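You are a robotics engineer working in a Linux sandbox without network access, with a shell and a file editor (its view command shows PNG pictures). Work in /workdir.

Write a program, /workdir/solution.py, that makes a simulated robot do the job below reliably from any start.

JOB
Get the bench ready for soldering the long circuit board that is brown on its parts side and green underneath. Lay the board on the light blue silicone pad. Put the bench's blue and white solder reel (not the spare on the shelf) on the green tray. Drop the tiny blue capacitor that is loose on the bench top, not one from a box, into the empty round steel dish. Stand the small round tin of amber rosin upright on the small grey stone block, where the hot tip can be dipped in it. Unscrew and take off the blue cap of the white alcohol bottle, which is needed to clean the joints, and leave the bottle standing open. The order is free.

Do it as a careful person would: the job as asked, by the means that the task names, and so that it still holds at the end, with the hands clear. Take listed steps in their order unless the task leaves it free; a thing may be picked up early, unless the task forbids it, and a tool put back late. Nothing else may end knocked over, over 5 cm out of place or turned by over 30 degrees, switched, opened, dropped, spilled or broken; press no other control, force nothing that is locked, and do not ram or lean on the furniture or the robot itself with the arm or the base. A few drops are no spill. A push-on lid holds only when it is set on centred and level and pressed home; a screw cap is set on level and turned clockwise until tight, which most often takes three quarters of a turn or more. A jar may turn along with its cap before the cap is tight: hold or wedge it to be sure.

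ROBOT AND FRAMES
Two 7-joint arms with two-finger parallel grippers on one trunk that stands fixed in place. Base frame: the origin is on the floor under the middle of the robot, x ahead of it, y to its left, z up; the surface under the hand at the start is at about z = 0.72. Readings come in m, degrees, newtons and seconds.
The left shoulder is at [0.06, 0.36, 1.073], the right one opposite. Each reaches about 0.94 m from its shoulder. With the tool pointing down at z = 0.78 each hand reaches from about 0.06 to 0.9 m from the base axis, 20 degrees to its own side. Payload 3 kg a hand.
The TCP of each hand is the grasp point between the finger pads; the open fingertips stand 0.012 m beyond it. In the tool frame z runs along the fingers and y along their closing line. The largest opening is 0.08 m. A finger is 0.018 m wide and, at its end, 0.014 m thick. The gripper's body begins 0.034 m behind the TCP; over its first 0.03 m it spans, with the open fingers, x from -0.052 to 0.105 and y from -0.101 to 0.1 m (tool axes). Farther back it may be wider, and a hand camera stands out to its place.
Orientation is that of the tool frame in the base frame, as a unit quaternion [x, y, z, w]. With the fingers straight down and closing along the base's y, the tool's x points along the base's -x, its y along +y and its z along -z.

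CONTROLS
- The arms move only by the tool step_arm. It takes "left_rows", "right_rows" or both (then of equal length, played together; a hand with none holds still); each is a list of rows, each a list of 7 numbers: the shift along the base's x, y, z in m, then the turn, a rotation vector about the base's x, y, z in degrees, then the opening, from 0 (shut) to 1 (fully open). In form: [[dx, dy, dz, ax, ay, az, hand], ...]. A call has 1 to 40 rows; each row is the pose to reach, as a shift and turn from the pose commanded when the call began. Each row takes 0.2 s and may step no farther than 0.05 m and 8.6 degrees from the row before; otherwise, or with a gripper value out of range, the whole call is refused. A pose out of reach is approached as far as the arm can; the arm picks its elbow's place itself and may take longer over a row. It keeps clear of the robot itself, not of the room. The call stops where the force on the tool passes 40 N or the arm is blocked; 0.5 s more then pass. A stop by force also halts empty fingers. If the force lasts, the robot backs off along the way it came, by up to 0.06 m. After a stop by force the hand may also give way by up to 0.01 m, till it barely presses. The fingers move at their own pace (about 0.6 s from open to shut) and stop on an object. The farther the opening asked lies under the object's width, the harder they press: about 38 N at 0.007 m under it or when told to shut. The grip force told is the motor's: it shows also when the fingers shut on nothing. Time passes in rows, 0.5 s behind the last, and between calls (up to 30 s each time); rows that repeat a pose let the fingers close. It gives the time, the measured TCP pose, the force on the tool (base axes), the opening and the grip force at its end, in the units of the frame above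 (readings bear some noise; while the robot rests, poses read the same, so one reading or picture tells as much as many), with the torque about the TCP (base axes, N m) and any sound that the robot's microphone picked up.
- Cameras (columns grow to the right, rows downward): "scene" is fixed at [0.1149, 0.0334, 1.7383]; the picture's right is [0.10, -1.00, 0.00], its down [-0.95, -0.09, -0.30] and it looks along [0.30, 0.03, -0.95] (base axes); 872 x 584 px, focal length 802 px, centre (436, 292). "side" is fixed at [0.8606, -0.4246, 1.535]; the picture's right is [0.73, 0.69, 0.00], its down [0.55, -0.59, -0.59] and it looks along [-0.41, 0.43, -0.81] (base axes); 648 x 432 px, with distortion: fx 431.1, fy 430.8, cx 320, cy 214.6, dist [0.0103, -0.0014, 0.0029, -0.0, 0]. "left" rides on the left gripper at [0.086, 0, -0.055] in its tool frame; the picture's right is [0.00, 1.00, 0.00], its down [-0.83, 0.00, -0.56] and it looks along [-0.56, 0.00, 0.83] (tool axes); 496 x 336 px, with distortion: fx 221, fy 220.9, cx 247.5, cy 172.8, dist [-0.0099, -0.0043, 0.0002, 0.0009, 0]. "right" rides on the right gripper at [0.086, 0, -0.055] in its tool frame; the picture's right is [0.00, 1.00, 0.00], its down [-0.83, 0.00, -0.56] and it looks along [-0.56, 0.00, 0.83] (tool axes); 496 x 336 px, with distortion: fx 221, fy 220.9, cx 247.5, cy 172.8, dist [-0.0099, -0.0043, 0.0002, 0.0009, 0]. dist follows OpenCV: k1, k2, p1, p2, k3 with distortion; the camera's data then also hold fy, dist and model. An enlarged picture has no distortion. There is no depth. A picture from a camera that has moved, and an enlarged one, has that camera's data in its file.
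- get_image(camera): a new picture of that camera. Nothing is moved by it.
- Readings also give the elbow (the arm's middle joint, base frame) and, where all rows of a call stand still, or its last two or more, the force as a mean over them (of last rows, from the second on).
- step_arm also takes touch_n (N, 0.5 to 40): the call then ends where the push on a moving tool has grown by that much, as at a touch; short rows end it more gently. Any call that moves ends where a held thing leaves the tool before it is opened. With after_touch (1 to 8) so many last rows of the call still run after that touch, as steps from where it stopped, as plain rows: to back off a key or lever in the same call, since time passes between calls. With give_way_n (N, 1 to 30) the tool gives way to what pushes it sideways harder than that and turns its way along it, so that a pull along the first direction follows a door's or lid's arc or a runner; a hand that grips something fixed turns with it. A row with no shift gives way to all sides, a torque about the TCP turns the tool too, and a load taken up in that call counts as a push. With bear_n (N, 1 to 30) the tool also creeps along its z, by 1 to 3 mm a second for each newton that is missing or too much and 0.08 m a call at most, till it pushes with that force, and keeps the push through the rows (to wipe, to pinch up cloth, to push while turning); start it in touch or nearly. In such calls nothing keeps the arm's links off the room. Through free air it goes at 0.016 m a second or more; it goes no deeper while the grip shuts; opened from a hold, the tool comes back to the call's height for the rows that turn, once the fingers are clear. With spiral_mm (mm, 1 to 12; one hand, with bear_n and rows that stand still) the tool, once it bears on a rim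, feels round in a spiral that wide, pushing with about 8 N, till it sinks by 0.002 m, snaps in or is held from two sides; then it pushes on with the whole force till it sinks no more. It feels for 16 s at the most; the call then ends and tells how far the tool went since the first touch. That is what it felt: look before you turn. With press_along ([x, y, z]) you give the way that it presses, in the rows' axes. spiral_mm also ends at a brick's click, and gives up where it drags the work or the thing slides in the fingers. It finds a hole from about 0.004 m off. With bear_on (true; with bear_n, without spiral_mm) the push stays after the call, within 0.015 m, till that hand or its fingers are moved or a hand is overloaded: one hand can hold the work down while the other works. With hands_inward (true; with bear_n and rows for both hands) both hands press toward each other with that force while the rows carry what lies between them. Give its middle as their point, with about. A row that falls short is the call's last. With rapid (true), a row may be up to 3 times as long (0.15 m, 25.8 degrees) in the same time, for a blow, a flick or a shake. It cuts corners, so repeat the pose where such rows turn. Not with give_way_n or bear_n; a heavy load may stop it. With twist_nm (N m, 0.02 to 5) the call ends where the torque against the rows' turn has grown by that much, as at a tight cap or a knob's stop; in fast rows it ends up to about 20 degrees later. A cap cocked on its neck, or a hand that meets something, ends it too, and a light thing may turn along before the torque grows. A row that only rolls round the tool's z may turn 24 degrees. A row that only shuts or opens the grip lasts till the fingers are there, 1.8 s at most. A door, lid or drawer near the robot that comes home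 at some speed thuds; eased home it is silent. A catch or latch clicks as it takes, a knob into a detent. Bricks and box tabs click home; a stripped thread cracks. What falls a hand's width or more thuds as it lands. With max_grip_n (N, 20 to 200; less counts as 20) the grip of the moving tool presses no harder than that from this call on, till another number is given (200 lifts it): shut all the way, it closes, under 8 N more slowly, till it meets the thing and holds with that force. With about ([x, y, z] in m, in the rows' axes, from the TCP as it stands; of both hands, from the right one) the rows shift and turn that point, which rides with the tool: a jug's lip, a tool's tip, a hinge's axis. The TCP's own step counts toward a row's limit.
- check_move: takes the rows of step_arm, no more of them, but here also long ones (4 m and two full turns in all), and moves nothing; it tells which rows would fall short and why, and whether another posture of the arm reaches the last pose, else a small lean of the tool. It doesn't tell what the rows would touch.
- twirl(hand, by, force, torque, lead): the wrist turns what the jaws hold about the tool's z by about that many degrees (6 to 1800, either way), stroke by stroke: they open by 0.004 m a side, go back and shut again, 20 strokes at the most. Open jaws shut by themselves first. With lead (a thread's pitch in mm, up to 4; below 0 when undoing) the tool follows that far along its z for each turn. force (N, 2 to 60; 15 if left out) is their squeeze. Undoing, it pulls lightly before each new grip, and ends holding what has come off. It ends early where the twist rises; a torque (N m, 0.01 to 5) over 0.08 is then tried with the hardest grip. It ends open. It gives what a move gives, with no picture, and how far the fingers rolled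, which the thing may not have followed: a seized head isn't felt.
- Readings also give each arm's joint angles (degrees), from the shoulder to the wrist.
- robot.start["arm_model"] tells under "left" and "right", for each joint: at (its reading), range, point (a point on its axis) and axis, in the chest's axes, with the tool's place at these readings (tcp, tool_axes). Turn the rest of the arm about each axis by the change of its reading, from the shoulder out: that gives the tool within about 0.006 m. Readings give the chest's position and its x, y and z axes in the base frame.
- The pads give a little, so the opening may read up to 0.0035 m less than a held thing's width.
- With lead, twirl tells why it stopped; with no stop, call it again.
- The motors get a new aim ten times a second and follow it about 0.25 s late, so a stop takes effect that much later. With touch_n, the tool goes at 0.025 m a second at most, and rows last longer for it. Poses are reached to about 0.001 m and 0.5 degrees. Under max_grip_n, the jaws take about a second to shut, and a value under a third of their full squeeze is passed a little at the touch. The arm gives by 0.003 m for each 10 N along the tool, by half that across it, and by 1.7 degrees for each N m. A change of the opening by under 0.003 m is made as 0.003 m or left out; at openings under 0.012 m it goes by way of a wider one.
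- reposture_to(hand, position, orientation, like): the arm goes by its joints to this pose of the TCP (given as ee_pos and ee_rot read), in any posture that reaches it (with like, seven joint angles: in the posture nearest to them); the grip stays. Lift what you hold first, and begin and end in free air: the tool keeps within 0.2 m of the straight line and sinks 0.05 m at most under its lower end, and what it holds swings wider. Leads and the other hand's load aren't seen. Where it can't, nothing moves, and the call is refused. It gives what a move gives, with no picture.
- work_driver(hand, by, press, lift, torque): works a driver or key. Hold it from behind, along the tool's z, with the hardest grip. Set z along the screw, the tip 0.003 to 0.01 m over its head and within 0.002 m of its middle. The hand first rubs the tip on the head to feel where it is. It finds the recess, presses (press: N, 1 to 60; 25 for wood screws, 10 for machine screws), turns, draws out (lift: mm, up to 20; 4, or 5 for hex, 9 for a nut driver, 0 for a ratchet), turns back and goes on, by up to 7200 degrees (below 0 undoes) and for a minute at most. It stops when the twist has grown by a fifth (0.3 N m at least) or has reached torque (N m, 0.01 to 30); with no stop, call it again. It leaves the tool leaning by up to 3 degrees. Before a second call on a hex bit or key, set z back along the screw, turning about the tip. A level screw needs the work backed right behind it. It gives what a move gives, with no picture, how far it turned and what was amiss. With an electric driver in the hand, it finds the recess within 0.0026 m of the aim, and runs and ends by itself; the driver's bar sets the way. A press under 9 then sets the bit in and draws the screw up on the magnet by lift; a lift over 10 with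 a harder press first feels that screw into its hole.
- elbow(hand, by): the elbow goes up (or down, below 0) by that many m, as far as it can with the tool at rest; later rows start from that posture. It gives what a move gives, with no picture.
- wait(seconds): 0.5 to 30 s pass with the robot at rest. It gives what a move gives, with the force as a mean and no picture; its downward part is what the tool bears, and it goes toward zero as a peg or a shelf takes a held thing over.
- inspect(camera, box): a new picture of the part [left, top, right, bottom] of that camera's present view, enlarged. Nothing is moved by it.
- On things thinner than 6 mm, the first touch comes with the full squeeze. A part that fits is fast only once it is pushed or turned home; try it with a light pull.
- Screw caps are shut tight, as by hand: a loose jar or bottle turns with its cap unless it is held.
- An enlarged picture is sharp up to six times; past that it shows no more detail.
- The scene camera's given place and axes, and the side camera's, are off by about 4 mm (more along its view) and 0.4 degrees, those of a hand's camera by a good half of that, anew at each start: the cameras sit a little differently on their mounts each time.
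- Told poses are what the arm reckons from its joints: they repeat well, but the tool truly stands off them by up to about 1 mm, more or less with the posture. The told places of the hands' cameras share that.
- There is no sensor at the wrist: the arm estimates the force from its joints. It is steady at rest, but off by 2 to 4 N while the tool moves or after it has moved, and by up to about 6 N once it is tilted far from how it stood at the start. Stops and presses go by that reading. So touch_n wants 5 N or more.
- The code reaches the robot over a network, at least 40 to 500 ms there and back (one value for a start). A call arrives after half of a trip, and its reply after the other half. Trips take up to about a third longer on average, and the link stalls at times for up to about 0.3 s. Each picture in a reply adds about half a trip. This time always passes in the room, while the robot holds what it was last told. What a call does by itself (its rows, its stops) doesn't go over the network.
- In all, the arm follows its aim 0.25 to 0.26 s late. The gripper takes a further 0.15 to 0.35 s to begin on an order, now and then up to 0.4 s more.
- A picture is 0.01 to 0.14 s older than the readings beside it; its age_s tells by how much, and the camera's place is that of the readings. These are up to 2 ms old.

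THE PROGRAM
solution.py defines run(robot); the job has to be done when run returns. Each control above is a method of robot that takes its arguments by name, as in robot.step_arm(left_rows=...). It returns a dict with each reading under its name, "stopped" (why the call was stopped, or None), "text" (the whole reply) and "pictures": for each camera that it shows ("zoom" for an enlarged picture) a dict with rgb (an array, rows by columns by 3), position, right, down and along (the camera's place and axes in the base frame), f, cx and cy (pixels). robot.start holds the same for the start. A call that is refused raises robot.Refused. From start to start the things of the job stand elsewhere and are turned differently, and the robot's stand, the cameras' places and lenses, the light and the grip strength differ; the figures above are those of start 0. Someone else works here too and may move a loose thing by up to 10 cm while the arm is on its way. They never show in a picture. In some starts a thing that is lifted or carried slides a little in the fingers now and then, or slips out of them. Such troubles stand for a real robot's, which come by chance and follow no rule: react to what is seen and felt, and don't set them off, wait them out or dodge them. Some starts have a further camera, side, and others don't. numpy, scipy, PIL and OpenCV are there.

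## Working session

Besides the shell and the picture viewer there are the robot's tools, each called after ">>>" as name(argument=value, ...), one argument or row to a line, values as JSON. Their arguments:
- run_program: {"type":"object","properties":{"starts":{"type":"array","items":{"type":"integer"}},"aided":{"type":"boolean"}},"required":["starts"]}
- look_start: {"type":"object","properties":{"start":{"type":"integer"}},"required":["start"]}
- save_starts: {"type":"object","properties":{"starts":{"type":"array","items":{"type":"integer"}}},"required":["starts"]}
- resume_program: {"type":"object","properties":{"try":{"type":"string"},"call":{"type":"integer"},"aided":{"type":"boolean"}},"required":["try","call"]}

Start 0 reads:
clock: 0.0
left_ee_pos: [0.5187, 0.2349, 1.0625]
left_ee_rot: [-0.001, 1.0, 0.0, -0.001]
left_contact_force: [0.0, 0.0, 0.0]
left_moment: [0.0, 0.0, 0.0]
left_gripper_width: 0.0801
left_finger_force: 0.1
left_joint angles: [8.9, -11.7, 6.1, 133.0, 1.4, 58.7, 14.2]
left_elbow: [0.0749, 0.349, 1.3992]
right_ee_pos: [0.4741, -0.2113, 1.0349]
right_ee_rot: [0.0, 1.0, 0.0, 0.0]
right_contact_force: [0.0, 0.0, 0.0]
right_moment: [0.0, 0.0, 0.0]
right_gripper_width: 0.0801
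right_finger_force: 0.1
right_joint angles: [11.4, -16.2, 8.1, 141.7, 2.7, 54.3, 17.6]
right_elbow: [0.0479, -0.3499, 1.399]
chest position: [-0.0, 0.0, 1.0731]
chest axes: [[1.0, 0.0002, 0.0], [-0.0002, 1.0, 0.0], [0.0, 0.0, 1.0]]
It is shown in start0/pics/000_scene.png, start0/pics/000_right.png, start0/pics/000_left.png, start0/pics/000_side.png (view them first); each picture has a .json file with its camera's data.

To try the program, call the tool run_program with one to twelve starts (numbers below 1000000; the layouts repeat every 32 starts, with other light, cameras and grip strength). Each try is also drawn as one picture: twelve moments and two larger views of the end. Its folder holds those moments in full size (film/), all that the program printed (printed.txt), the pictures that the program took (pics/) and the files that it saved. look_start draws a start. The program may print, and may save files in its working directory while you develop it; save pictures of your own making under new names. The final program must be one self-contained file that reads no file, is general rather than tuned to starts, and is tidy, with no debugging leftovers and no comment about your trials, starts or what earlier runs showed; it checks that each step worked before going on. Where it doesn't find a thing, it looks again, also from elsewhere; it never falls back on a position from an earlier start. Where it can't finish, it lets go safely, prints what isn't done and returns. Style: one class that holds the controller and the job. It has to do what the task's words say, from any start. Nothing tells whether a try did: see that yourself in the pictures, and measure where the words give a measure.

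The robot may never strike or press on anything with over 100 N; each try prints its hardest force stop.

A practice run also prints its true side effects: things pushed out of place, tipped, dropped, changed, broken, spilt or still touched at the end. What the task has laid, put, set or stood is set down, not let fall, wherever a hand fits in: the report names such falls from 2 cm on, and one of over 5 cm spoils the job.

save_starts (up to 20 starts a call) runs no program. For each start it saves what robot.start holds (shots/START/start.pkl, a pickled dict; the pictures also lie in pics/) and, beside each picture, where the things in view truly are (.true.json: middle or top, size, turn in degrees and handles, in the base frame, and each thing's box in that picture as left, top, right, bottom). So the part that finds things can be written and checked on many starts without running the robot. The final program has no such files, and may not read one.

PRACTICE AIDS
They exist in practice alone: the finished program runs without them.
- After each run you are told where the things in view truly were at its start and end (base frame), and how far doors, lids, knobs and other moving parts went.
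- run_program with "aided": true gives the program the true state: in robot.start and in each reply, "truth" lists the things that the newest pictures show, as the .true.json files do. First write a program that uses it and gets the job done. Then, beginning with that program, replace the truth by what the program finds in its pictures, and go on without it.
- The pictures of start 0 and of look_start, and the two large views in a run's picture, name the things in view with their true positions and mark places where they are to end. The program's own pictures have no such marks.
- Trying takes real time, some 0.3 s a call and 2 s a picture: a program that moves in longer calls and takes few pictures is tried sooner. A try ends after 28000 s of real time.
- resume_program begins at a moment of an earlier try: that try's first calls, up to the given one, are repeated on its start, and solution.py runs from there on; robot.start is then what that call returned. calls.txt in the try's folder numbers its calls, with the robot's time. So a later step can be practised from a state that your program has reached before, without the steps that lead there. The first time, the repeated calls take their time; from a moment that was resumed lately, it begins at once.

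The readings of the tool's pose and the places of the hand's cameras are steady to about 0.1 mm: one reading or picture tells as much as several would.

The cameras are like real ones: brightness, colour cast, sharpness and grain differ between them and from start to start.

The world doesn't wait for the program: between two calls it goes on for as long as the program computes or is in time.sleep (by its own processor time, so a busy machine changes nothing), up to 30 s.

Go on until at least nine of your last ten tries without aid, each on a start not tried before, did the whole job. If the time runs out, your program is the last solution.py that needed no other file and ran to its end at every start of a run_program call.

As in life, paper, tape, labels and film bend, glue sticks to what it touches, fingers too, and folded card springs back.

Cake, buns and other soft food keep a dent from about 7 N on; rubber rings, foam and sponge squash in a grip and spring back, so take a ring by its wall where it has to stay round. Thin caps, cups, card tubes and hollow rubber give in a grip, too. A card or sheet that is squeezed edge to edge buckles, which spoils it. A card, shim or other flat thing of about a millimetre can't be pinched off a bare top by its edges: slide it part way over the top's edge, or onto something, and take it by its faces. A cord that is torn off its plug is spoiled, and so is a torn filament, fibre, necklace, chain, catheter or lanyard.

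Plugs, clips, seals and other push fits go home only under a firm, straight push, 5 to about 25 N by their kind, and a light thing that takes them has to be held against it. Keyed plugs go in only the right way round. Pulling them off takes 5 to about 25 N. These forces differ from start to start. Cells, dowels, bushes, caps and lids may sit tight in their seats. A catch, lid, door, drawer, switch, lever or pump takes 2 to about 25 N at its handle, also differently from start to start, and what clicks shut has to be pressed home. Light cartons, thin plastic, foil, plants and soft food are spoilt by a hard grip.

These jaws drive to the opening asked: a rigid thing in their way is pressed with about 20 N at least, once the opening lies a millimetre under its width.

```bash
cd /workdir; ls -laR . | head -50; cat start0/pics/*.json; nproc; free -g; python3 -V; pip list 2>/dev/null
```

```text
.:
total 16
drwxr-xr-x  4 agent agent 4096 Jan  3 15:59 .
drwxr-xr-x 22 root  root  4096 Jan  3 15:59 ..
drwxr-xr-x  2 agent agent 4096 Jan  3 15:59 pics
drwxr-xr-x  3 agent agent 4096 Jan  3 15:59 start0

./pics:
total 8
drwxr-xr-x 2 agent agent 4096 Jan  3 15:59 .
drwxr-xr-x 4 agent agent 4096 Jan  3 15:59 ..

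./start0:
total 12
drwxr-xr-x 3 agent agent 4096 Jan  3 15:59 .
drwxr-xr-x 4 agent agent 4096 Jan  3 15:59 ..
drwxr-xr-x 2 agent agent 4096 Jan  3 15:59 pics

./start0/pics:
total 1804
drwxr-xr-x 2 agent agent   4096 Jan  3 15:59 .
drwxr-xr-x 3 agent agent   4096 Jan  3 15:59 ..
-rw-r--r-- 1 agent agent    274 Jan  1  1970 000_left.json
-rw-r--r-- 1 agent agent 272440 Jan  1  1970 000_left.png
-rw-r--r-- 1 agent agent    277 Jan  1  1970 000_right.json
-rw-r--r-- 1 agent agent 265603 Jan  1  1970 000_right.png
-rw-r--r-- 1 agent agent    198 Jan  1  1970 000_scene.json
-rw-r--r-- 1 agent agent 806536 Jan  1  1970 000_scene.png
-rw-r--r-- 1 agent agent    273 Jan  1  1970 000_side.json
-rw-r--r-- 1 agent agent 474000 Jan  1  1970 000_side.png
{"position": [0.433, 0.2339, 1.1169], "right": [-0.0002, 1.0, 0.0009], "down": [0.8268, -0.0003, 0.5624], "along": [0.5624, 0.0009, -0.8268], "f": 221.0, "cx": 247.5, "cy": 172.8, "fy": 220.9, "dist": [-0.0099, -0.0043, 0.0002, 0.0009, 0], "model": "radial", "age_s": 0.098}{"position": [0.3891, -0.2128, 1.0894], "right": [0.0006, 1.0, -0.0006], "down": [0.8263, -0.0002, 0.5633], "along": [0.5633, -0.0008, -0.8263], "f": 221.0, "cx": 247.5, "cy": 172.8, "fy": 220.9, "dist": [-0.0099, -0.0043, 0.0002, 0.0009, 0], "model": "radial", "age_s": 0.105}{"position": [0.1149, 0.0334, 1.7383], "right": [0.0965, -0.9953, 0.0], "down": [-0.9504, -0.0922, -0.2972], "along": [0.2958, 0.0287, -0.9548], "f": 802.3, "cx": 436.0, "cy": 292.0, "age_s": 0.114}{"position": [0.8606, -0.4246, 1.535], "right": [0.7263, 0.6874, 0.0], "down": [0.5544, -0.5857, -0.5913], "along": [-0.4065, 0.4294, -0.8065], "f": 431.1, "cx": 320.0, "cy": 214.6, "fy": 430.8, "dist": [0.0103, -0.0014, 0.0029, -0.0, 0], "model": "radial", "age_s": 0.101}2
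               total        used        free      shared  buff/cache   available
Mem:               3           0           3           0           0           3
Swap:              0           0           0
Python 3.13.15
```

View /workdir/start0/pics/000_scene.png

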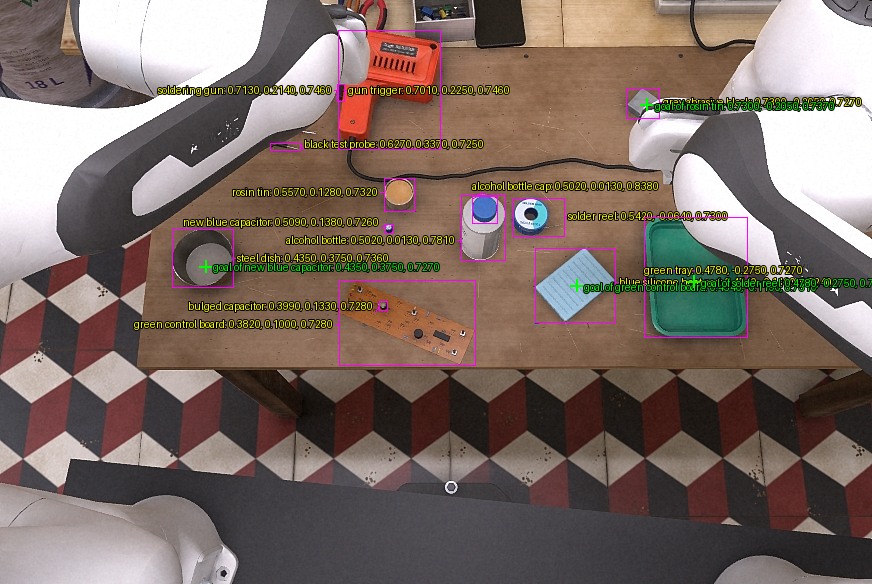

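View /workdir/start0/pics/000_right.png

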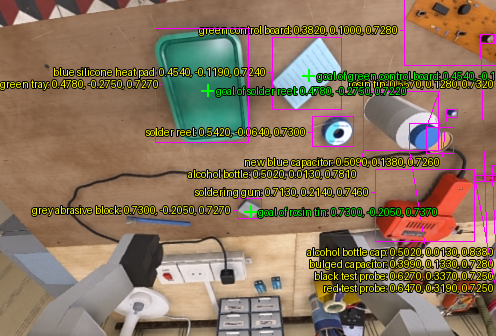

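View /workdir/start0/pics/000_left.png

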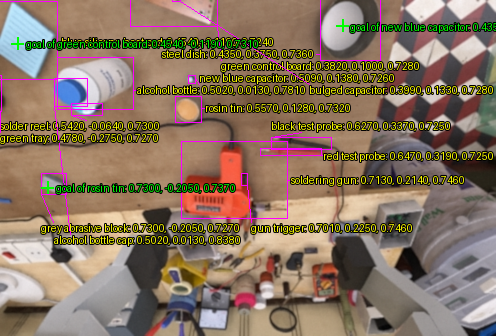

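View /workdir/start0/pics/000_side.png

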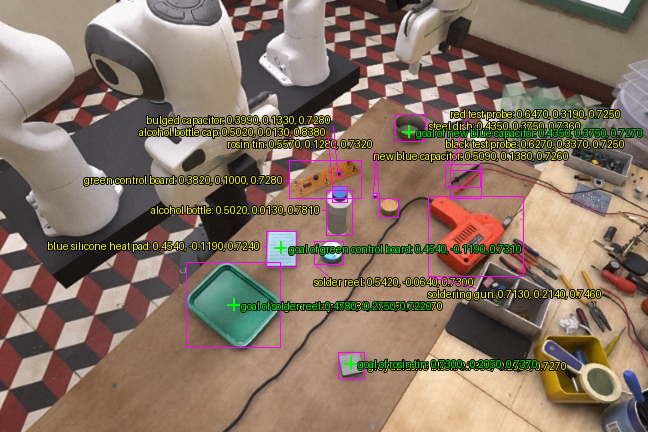

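>>> save_starts(
  starts=[0,1,2,3,4,5,6,7,8,9,10,11,12,13,14,15,16,17,18,19],
)

```text
shots/0: start.pkl, pics/000_scene.true.json, pics/000_right.true.json, pics/000_left.true.json, pics/000_side.true.json
shots/1: start.pkl, pics/000_scene.true.json, pics/000_right.true.json, pics/000_left.true.json, pics/000_side.true.json
shots/2: start.pkl, pics/000_scene.true.json, pics/000_right.true.json, pics/000_left.true.json, pics/000_side.true.json
shots/3: start.pkl, pics/000_scene.true.json, pics/000_right.true.json, pics/000_left.true.json, pics/000_side.true.json
shots/4: start.pkl, pics/000_scene.true.json, pics/000_right.true.json, pics/000_left.true.json, pics/000_side.true.json
shots/5: start.pkl, pics/000_scene.true.json, pics/000_right.true.json, pics/000_left.true.json, pics/000_side.true.json
shots/6: start.pkl, pics/000_scene.true.json, pics/000_right.true.json, pics/000_left.true.json, pics/000_side.true.json
shots/7: start.pkl, pics/000_scene.true.json, pics/000_right.true.json, pics/000_left.true.json, pics/000_side.true.json
shots/8: start.pkl, pics/000_scene.true.json, pics/000_right.true.json, pics/000_left.true.json, pics/000_side.true.json
shots/9: start.pkl, pics/000_scene.true.json, pics/000_right.true.json, pics/000_left.true.json, pics/000_side.true.json
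shots/10: start.pkl, pics/000_scene.true.json, pics/000_right.true.json, pics/000_left.true.json, pics/000_side.true.json
shots/11: start.pkl, pics/000_scene.true.json, pics/000_right.true.json, pics/000_left.true.json, pics/000_side.true.json
shots/12: start.pkl, pics/000_scene.true.json, pics/000_right.true.json, pics/000_left.true.json, pics/000_side.true.json
shots/13: start.pkl, pics/000_scene.true.json, pics/000_right.true.json, pics/000_left.true.json, pics/000_side.true.json
shots/14: start.pkl, pics/000_scene.true.json, pics/000_right.true.json, pics/000_left.true.json, pics/000_side.true.json
shots/15: start.pkl, pics/000_scene.true.json, pics/000_right.true.json, pics/000_left.true.json, pics/000_side.true.json
shots/16: start.pkl, pics/000_scene.true.json, pics/000_right.true.json, pics/000_left.true.json, pics/000_side.true.json
shots/17: start.pkl, pics/000_scene.true.json, pics/000_right.true.json, pics/000_left.true.json, pics/000_side.true.json
shots/18: start.pkl, pics/000_scene.true.json, pics/000_right.true.json, pics/000_left.true.json, pics/000_side.true.json
shots/19: start.pkl, pics/000_scene.true.json, pics/000_right.true.json, pics/000_left.true.json, pics/000_side.true.json
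```

```bash
cd /workdir; ls shots/0 shots/0/pics; cat shots/0/pics/000_scene.true.json; python3 -c "
import pickle,numpy as np
d=pickle.load(open('shots/0/start.pkl','rb'))
for k,v in d.items():
    if k=='pictures':
        for c,p in v.items(): print(c,{a:(b.shape if hasattr(b,'shape') and a=='rgb' else b) for a,b in p.items()})
    else: print(k,repr(v))
import scipy,cv2,PIL;print(np.__version__,scipy.__version__,cv2.__version__,PIL.__version__)
"; python3 -c "import sklearn"; python3 -c "import torch"; python3 -c "import matplotlib"; which gcc g++ cc
```

```text
shots/0:
pics
start.pkl

shots/0/pics:
000_left.json
000_left.png
000_left.true.json
000_right.json
000_right.png
000_right.true.json
000_scene.json
000_scene.png
000_scene.true.json
000_side.json
000_side.png
000_side.true.json
{"time_s": 0.0, "things": [{"name": "green control board", "centre": [0.382, 0.1, 0.728], "size": [0.176, 0.05, 0.016], "yaw": 72.0, "tilt": 0, "foot_top_z": [0.72, 0.736], "box": [339, 280, 475, 365]}, {"name": "blue silicone heat pad", "centre": [0.454, -0.119, 0.724], "size": [0.062, 0.09, 0.008], "yaw": 45.0, "tilt": 0, "foot_top_z": [0.72, 0.728], "box": [535, 248, 615, 322]}, {"name": "solder reel", "centre": [0.542, -0.064, 0.73], "size": [0.07, 0.045, 0.02], "yaw": -92.0, "tilt": 0, "foot_top_z": [0.72, 0.74], "box": [513, 198, 564, 236]}, {"name": "green tray", "top": [0.478, -0.275, 0.722], "size": [0.128, 0.088], "yaw": 6.0}, {"name": "new blue capacitor", "centre": [0.509, 0.138, 0.726], "size": [0.01, 0.01, 0.012], "yaw": 145.0, "tilt": 0, "foot_top_z": [0.72, 0.731], "box": [385, 224, 393, 233]}, {"name": "steel dish", "centre": [0.435, 0.375, 0.736], "size": [0.08, 0.078, 0.033], "yaw": -1.0, "tilt": 0, "foot_top_z": [0.72, 0.753], "box": [172, 229, 233, 287]}, {"name":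 "rosin tin", "centre": [0.557, 0.128, 0.732], "size": [0.04, 0.04, 0.024], "yaw": -54.0, "tilt": 0, "foot_top_z": [0.72, 0.744], "box": [384, 178, 414, 211]}, {"name": "grey abrasive block", "centre": [0.73, -0.205, 0.727], "size": [0.036, 0.04, 0.014], "yaw": 145.0, "tilt": 0, "foot_top_z": [0.72, 0.734], "box": [626, 88, 659, 118]}, {"name": "alcohol bottle", "centre": [0.502, 0.013, 0.781], "size": [0.052, 0.052, 0.122], "yaw": 179.0, "tilt": 0, "foot_top_z": [0.72, 0.842], "box": [461, 195, 505, 260]}, {"name": "alcohol bottle cap", "centre": [0.502, 0.013, 0.838], "size": [0.031, 0.03, 0.014], "yaw": 179.0, "tilt": 0, "foot_top_z": [0.831, 0.845], "box": [472, 196, 497, 223]}, {"name": "green tray", "centre": [0.478, -0.275, 0.727], "size": [0.166, 0.124, 0.015], "yaw": 6.0, "tilt": 0, "foot_top_z": [0.72, 0.735], "box": [644, 217, 747, 337]}, {"name": "gun trigger", "centre": [0.701, 0.225, 0.746], "handles": [[0.701, 0.23, 0.746]], "moves": "slides", "axis": [-0.1, -0.99, 0.0], "now": -0.0, "shut_open": [0.0, 0.005], "box": [337, 84, 344, 101]}, {"name": "bulged capacitor", "centre": [0.399, 0.133, 0.728], "size": [0.01, 0.01, 0.012], "yaw": 72.0, "tilt": 0, "foot_top_z": [0.722, 0.734], "box": [379, 301, 387, 310]}, {"name": "black test probe", "centre": [0.627, 0.337, 0.725], "size": [0.123, 0.008, 0.01], "yaw": -100.0, "tilt": 1, "foot_top_z": [0.72, 0.73], "box": [270, 143, 300, 150]}, {"name": "red test probe", "centre": [0.647, 0.319, 0.725], "size": [0.123, 0.008, 0.01], "yaw": -93.0, "tilt": 1, "foot_top_z": [0.72, 0.73]}, {"name": "soldering gun", "centre": [0.713, 0.214, 0.746], "size": [0.231, 0.159, 0.053], "yaw": 84.0, "tilt": 0, "foot_top_z": [0.72, 0.773], "box": [338, 30, 440, 149]}]}stopped None
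text 'clock: 0.0\nleft_ee_pos: [0.5187, 0.2349, 1.0625]\nleft_ee_rot: [-0.001, 1.0, 0.0, -0.001]\nleft_contact_force: [0.0, 0.0, 0.0]\nleft_moment: [0.0, 0.0, 0.0]\nleft_gripper_width: 0.0801\nleft_finger_force: 0.1\nleft_joint angles: [8.9, -11.7, 6.1, 133.0, 1.4, 58.7, 14.2]\nleft_elbow: [0.0749, 0.349, 1.3992]\nright_ee_pos: [0.4741, -0.2113, 1.0349]\nright_ee_rot: [0.0, 1.0, 0.0, 0.0]\nright_contact_force: [0.0, 0.0, 0.0]\nright_moment: [0.0, 0.0, 0.0]\nright_gripper_width: 0.0801\nright_finger_force: 0.1\nright_joint angles: [11.4, -16.2, 8.1, 141.7, 2.7, 54.3, 17.6]\nright_elbow: [0.0479, -0.3499, 1.399]\nchest position: [-0.0, 0.0, 1.0731]\nchest axes: [[1.0, 0.0002, 0.0], [-0.0002, 1.0, 0.0], [0.0, 0.0, 1.0]]'
clock 0.0
left_ee_pos [0.5187, 0.2349, 1.0625]
left_ee_rot [-0.001, 1.0, 0.0, -0.001]
left_contact_force [0.0, 0.0, 0.0]
left_moment [0.0, 0.0, 0.0]
left_gripper_width 0.0801
left_finger_force 0.1
left_joint angles [8.9, -11.7, 6.1, 133.0, 1.4, 58.7, 14.2]
left_elbow [0.0749, 0.349, 1.3992]
right_ee_pos [0.4741, -0.2113, 1.0349]
right_ee_rot [0.0, 1.0, 0.0, 0.0]
right_contact_force [0.0, 0.0, 0.0]
right_moment [0.0, 0.0, 0.0]
right_gripper_width 0.0801
right_finger_force 0.1
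right_joint angles [11.4, -16.2, 8.1, 141.7, 2.7, 54.3, 17.6]
right_elbow [0.0479, -0.3499, 1.399]
chest position [-0.0, 0.0, 1.0731]
chest axes [[1.0, 0.0002, 0.0], [-0.0002, 1.0, 0.0], [0.0, 0.0, 1.0]]
scene {'position': array([0.1149, 0.0334, 1.7383]), 'right': array([ 0.0965, -0.9953,  0.    ]), 'down': array([-0.9504, -0.0922, -0.2972]), 'along': array([ 0.2958,  0.0287, -0.9548]), 'f': 802.3, 'cx': 436.0, 'cy': 292.0, 'age_s': 0.114, 'rgb': (584, 872, 3)}
right {'position': array([ 0.3891, -0.2128,  1.0894]), 'right': array([ 6.e-04,  1.e+00, -6.e-04]), 'down': array([ 8.263e-01, -2.000e-04,  5.633e-01]), 'along': array([ 5.633e-01, -8.000e-04, -8.263e-01]), 'f': 221.0, 'cx': 247.5, 'cy': 172.8, 'fy': 220.9, 'dist': array([-0.0099, -0.0043,  0.0002,  0.0009,  0.    ]), 'model': 'radial', 'age_s': 0.105, 'rgb': (336, 496, 3)}
left {'position': array([0.433 , 0.2339, 1.1169]), 'right': array([-2.e-04,  1.e+00,  9.e-04]), 'down': array([ 8.268e-01, -3.000e-04,  5.624e-01]), 'along': array([ 0.5624,  0.0009, -0.8268]), 'f': 221.0, 'cx': 247.5, 'cy': 172.8, 'fy': 220.9, 'dist': array([-0.0099, -0.0043,  0.0002,  0.0009,  0.    ]), 'model': 'radial', 'age_s': 0.098, 'rgb': (336, 496, 3)}
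side {'position': array([ 0.8606, -0.4246,  1.535 ]), 'right': array([0.7263, 0.6874, 0.    ]), 'down': array([ 0.5544, -0.5857, -0.5913]), 'along': array([-0.4065,  0.4294, -0.8065]), 'f': 431.1, 'cx': 320.0, 'cy': 214.6, 'fy': 430.8, 'dist': array([ 0.0103, -0.0014,  0.0029, -0.    ,  0.    ]), 'model': 'radial', 'age_s': 0.101, 'rgb': (432, 648, 3)}
arm_model {'left': {'at': [8.9, -11.71, 6.1, 133.01, 1.44, 58.73, 14.18], 'range': [[-164.0, 164.0], [-99.0, 99.0], [-164.0, 164.0], [6.0, 174.0], [-164.0, 164.0], [-33.0, 179.0], [-209.0, 119.0]], 'point': [[0.06, 0.36, 0.0], [0.06, 0.36, 0.0], [-0.0034, 0.3699, 0.3094], [0.0746, 0.3488, 0.3261], [0.4338, 0.2564, 0.1967], [0.4338, 0.2564, 0.1967], [0.519, 0.2349, 0.0896]], 'axis': [[0.0, 0.0, -1.0], [0.1547, 0.988, 0.0], [0.2005, -0.0314, -0.9792], [0.2566, 0.9663, 0.0216], [-0.8282, 0.2083, 0.5203], [0.244, 0.9698, 0.0002], [0.0015, -0.0005, 1.0]], 'slides': [False, False, False, False, False, False, False], 'tcp': [0.5188, 0.235, -0.0104], 'tool_axes': [[-1.0, -0.001, 0.0015], [-0.001, 1.0, 0.0006], [-0.0015, 0.0005, -1.0]]}, 'right': {'at': [11.4, -16.16, 8.13, 141.74, 2.75, 54.32, 17.61], 'range': [[-164.0, 164.0], [-99.0, 99.0], [-164.0, 164.0], [6.0, 174.0], [-164.0, 164.0], [-33.0, 179.0], [-209.0, 119.0]], 'point': [[0.06, -0.36, 0.0], [0.06, -0.36, 0.0], [-0.0262, -0.3774, 0.3035], [0.0484, -0.3504, 0.3262], [0.3903, -0.2379, 0.169], [0.3903, -0.2379, 0.169], [0.4741, -0.2113, 0.062]], 'axis': [[0.0, 0.0, 1.0], [-0.1977, 0.9803, 0.0], [-0.2728, -0.055, 0.9605], [-0.3288, 0.9436, -0.0393], [0.774, 0.2454, -0.5837], [-0.3025, 0.9531, -0.0004], [-0.0004, -0.0006, -1.0]], 'slides': [False, False, False, False, False, False, False], 'tcp': [0.474, -0.2114, -0.038], 'tool_axes': [[-1.0, 0.0, 0.0004], [0.0, 1.0, -0.0006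], [-0.0004, -0.0006, -1.0]]}}
2.3.5 1.16.1 4.12.0 12.3.0Traceback (most recent call last):
  File "<string>", line 1, in <module>
    import sklearn
ModuleNotFoundError: No module named 'sklearn'
Traceback (most recent call last):
  File "<string>", line 1, in <module>
    import torch
ModuleNotFoundError: No module named 'torch'
Traceback (most recent call last):
  File "<string>", line 1, in <module>
    import matplotlib
ModuleNotFoundError: No module named 'matplotlib'
which: no gcc in (/usr/local/sbin:/usr/local/bin:/usr/sbin:/usr/bin:/sbin:/bin)
which: no g++ in (/usr/local/sbin:/usr/local/bin:/usr/sbin:/usr/bin:/sbin:/bin)
which: no cc in (/usr/local/sbin:/usr/local/bin:/usr/sbin:/usr/bin:/sbin:/bin)
```

>>> save_starts(
  starts=[20,21,22,23,24,25,26,27,28,29,30,31,32,33,34,35,36,37,38,39],
)

```text
shots/20: start.pkl, pics/000_scene.true.json, pics/000_right.true.json, pics/000_left.true.json, pics/000_side.true.json
shots/21: start.pkl, pics/000_scene.true.json, pics/000_right.true.json, pics/000_left.true.json, pics/000_side.true.json
shots/22: start.pkl, pics/000_scene.true.json, pics/000_right.true.json, pics/000_left.true.json, pics/000_side.true.json
shots/23: start.pkl, pics/000_scene.true.json, pics/000_right.true.json, pics/000_left.true.json, pics/000_side.true.json
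shots/24: start.pkl, pics/000_scene.true.json, pics/000_right.true.json, pics/000_left.true.json, pics/000_side.true.json
shots/25: start.pkl, pics/000_scene.true.json, pics/000_right.true.json, pics/000_left.true.json, pics/000_side.true.json
shots/26: start.pkl, pics/000_scene.true.json, pics/000_right.true.json, pics/000_left.true.json, pics/000_side.true.json
shots/27: start.pkl, pics/000_scene.true.json, pics/000_right.true.json, pics/000_left.true.json, pics/000_side.true.json
shots/28: start.pkl, pics/000_scene.true.json, pics/000_right.true.json, pics/000_left.true.json, pics/000_side.true.json
shots/29: start.pkl, pics/000_scene.true.json, pics/000_right.true.json, pics/000_left.true.json, pics/000_side.true.json
shots/30: start.pkl, pics/000_scene.true.json, pics/000_right.true.json, pics/000_left.true.json, pics/000_side.true.json
shots/31: start.pkl, pics/000_scene.true.json, pics/000_right.true.json, pics/000_left.true.json, pics/000_side.true.json
shots/32: start.pkl, pics/000_scene.true.json, pics/000_right.true.json, pics/000_left.true.json, pics/000_side.true.json
shots/33: start.pkl, pics/000_scene.true.json, pics/000_right.true.json, pics/000_left.true.json, pics/000_side.true.json
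shots/34: start.pkl, pics/000_scene.true.json, pics/000_right.true.json, pics/000_left.true.json, pics/000_side.true.json
shots/35: start.pkl, pics/000_scene.true.json, pics/000_right.true.json, pics/000_left.true.json, pics/000_side.true.json
shots/36: start.pkl, pics/000_scene.true.json, pics/000_right.true.json, pics/000_left.true.json, pics/000_side.true.json
shots/37: start.pkl, pics/000_scene.true.json, pics/000_right.true.json, pics/000_left.true.json, pics/000_side.true.json
shots/38: start.pkl, pics/000_scene.true.json, pics/000_right.true.json, pics/000_left.true.json, pics/000_side.true.json
shots/39: start.pkl, pics/000_scene.true.json, pics/000_right.true.json, pics/000_left.true.json, pics/000_side.true.json
```

```bash
cd /workdir; mkdir -p dev view; cat > dev/sheet.py <<'E'
import sys,cv2,numpy as np
def sheet(paths,out,cols=2,scale=1.0,labels=None):
    ims=[]
    for i,p in enumerate(paths):
        im=cv2.imread(p) if isinstance(p,str) else p.copy()
        im=cv2.resize(im,None,fx=scale,fy=scale,interpolation=cv2.INTER_AREA if scale<1 else cv2.INTER_CUBIC)
        if labels: cv2.putText(im,str(labels[i]),(5,18),cv2.FONT_HERSHEY_SIMPLEX,0.6,(0,255,255),2)
        ims.append(im)
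    h=max(i.shape[0] for i in ims);w=max(i.shape[1] for i in ims)
    rows=(len(ims)+cols-1)//cols
    S=np.zeros((rows*h,cols*w,3),np.uint8)
    for k,im in enumerate(ims):
        S[k//cols*h:k//cols*h+im.shape[0],k%cols*w:k%cols*w+im.shape[1]]=im
    cv2.imwrite(out,S)
E
python3 -c "
import sys;sys.path.insert(0,'dev')
from sheet import *
for j in range(4):
    r=range(j*6,j*6+6)
    sheet([f'shots/{i}/pics/000_scene.png' for i in r],f'view/s{j}.png',2,1.0,list(r))
"
```

```text
(no output)
```

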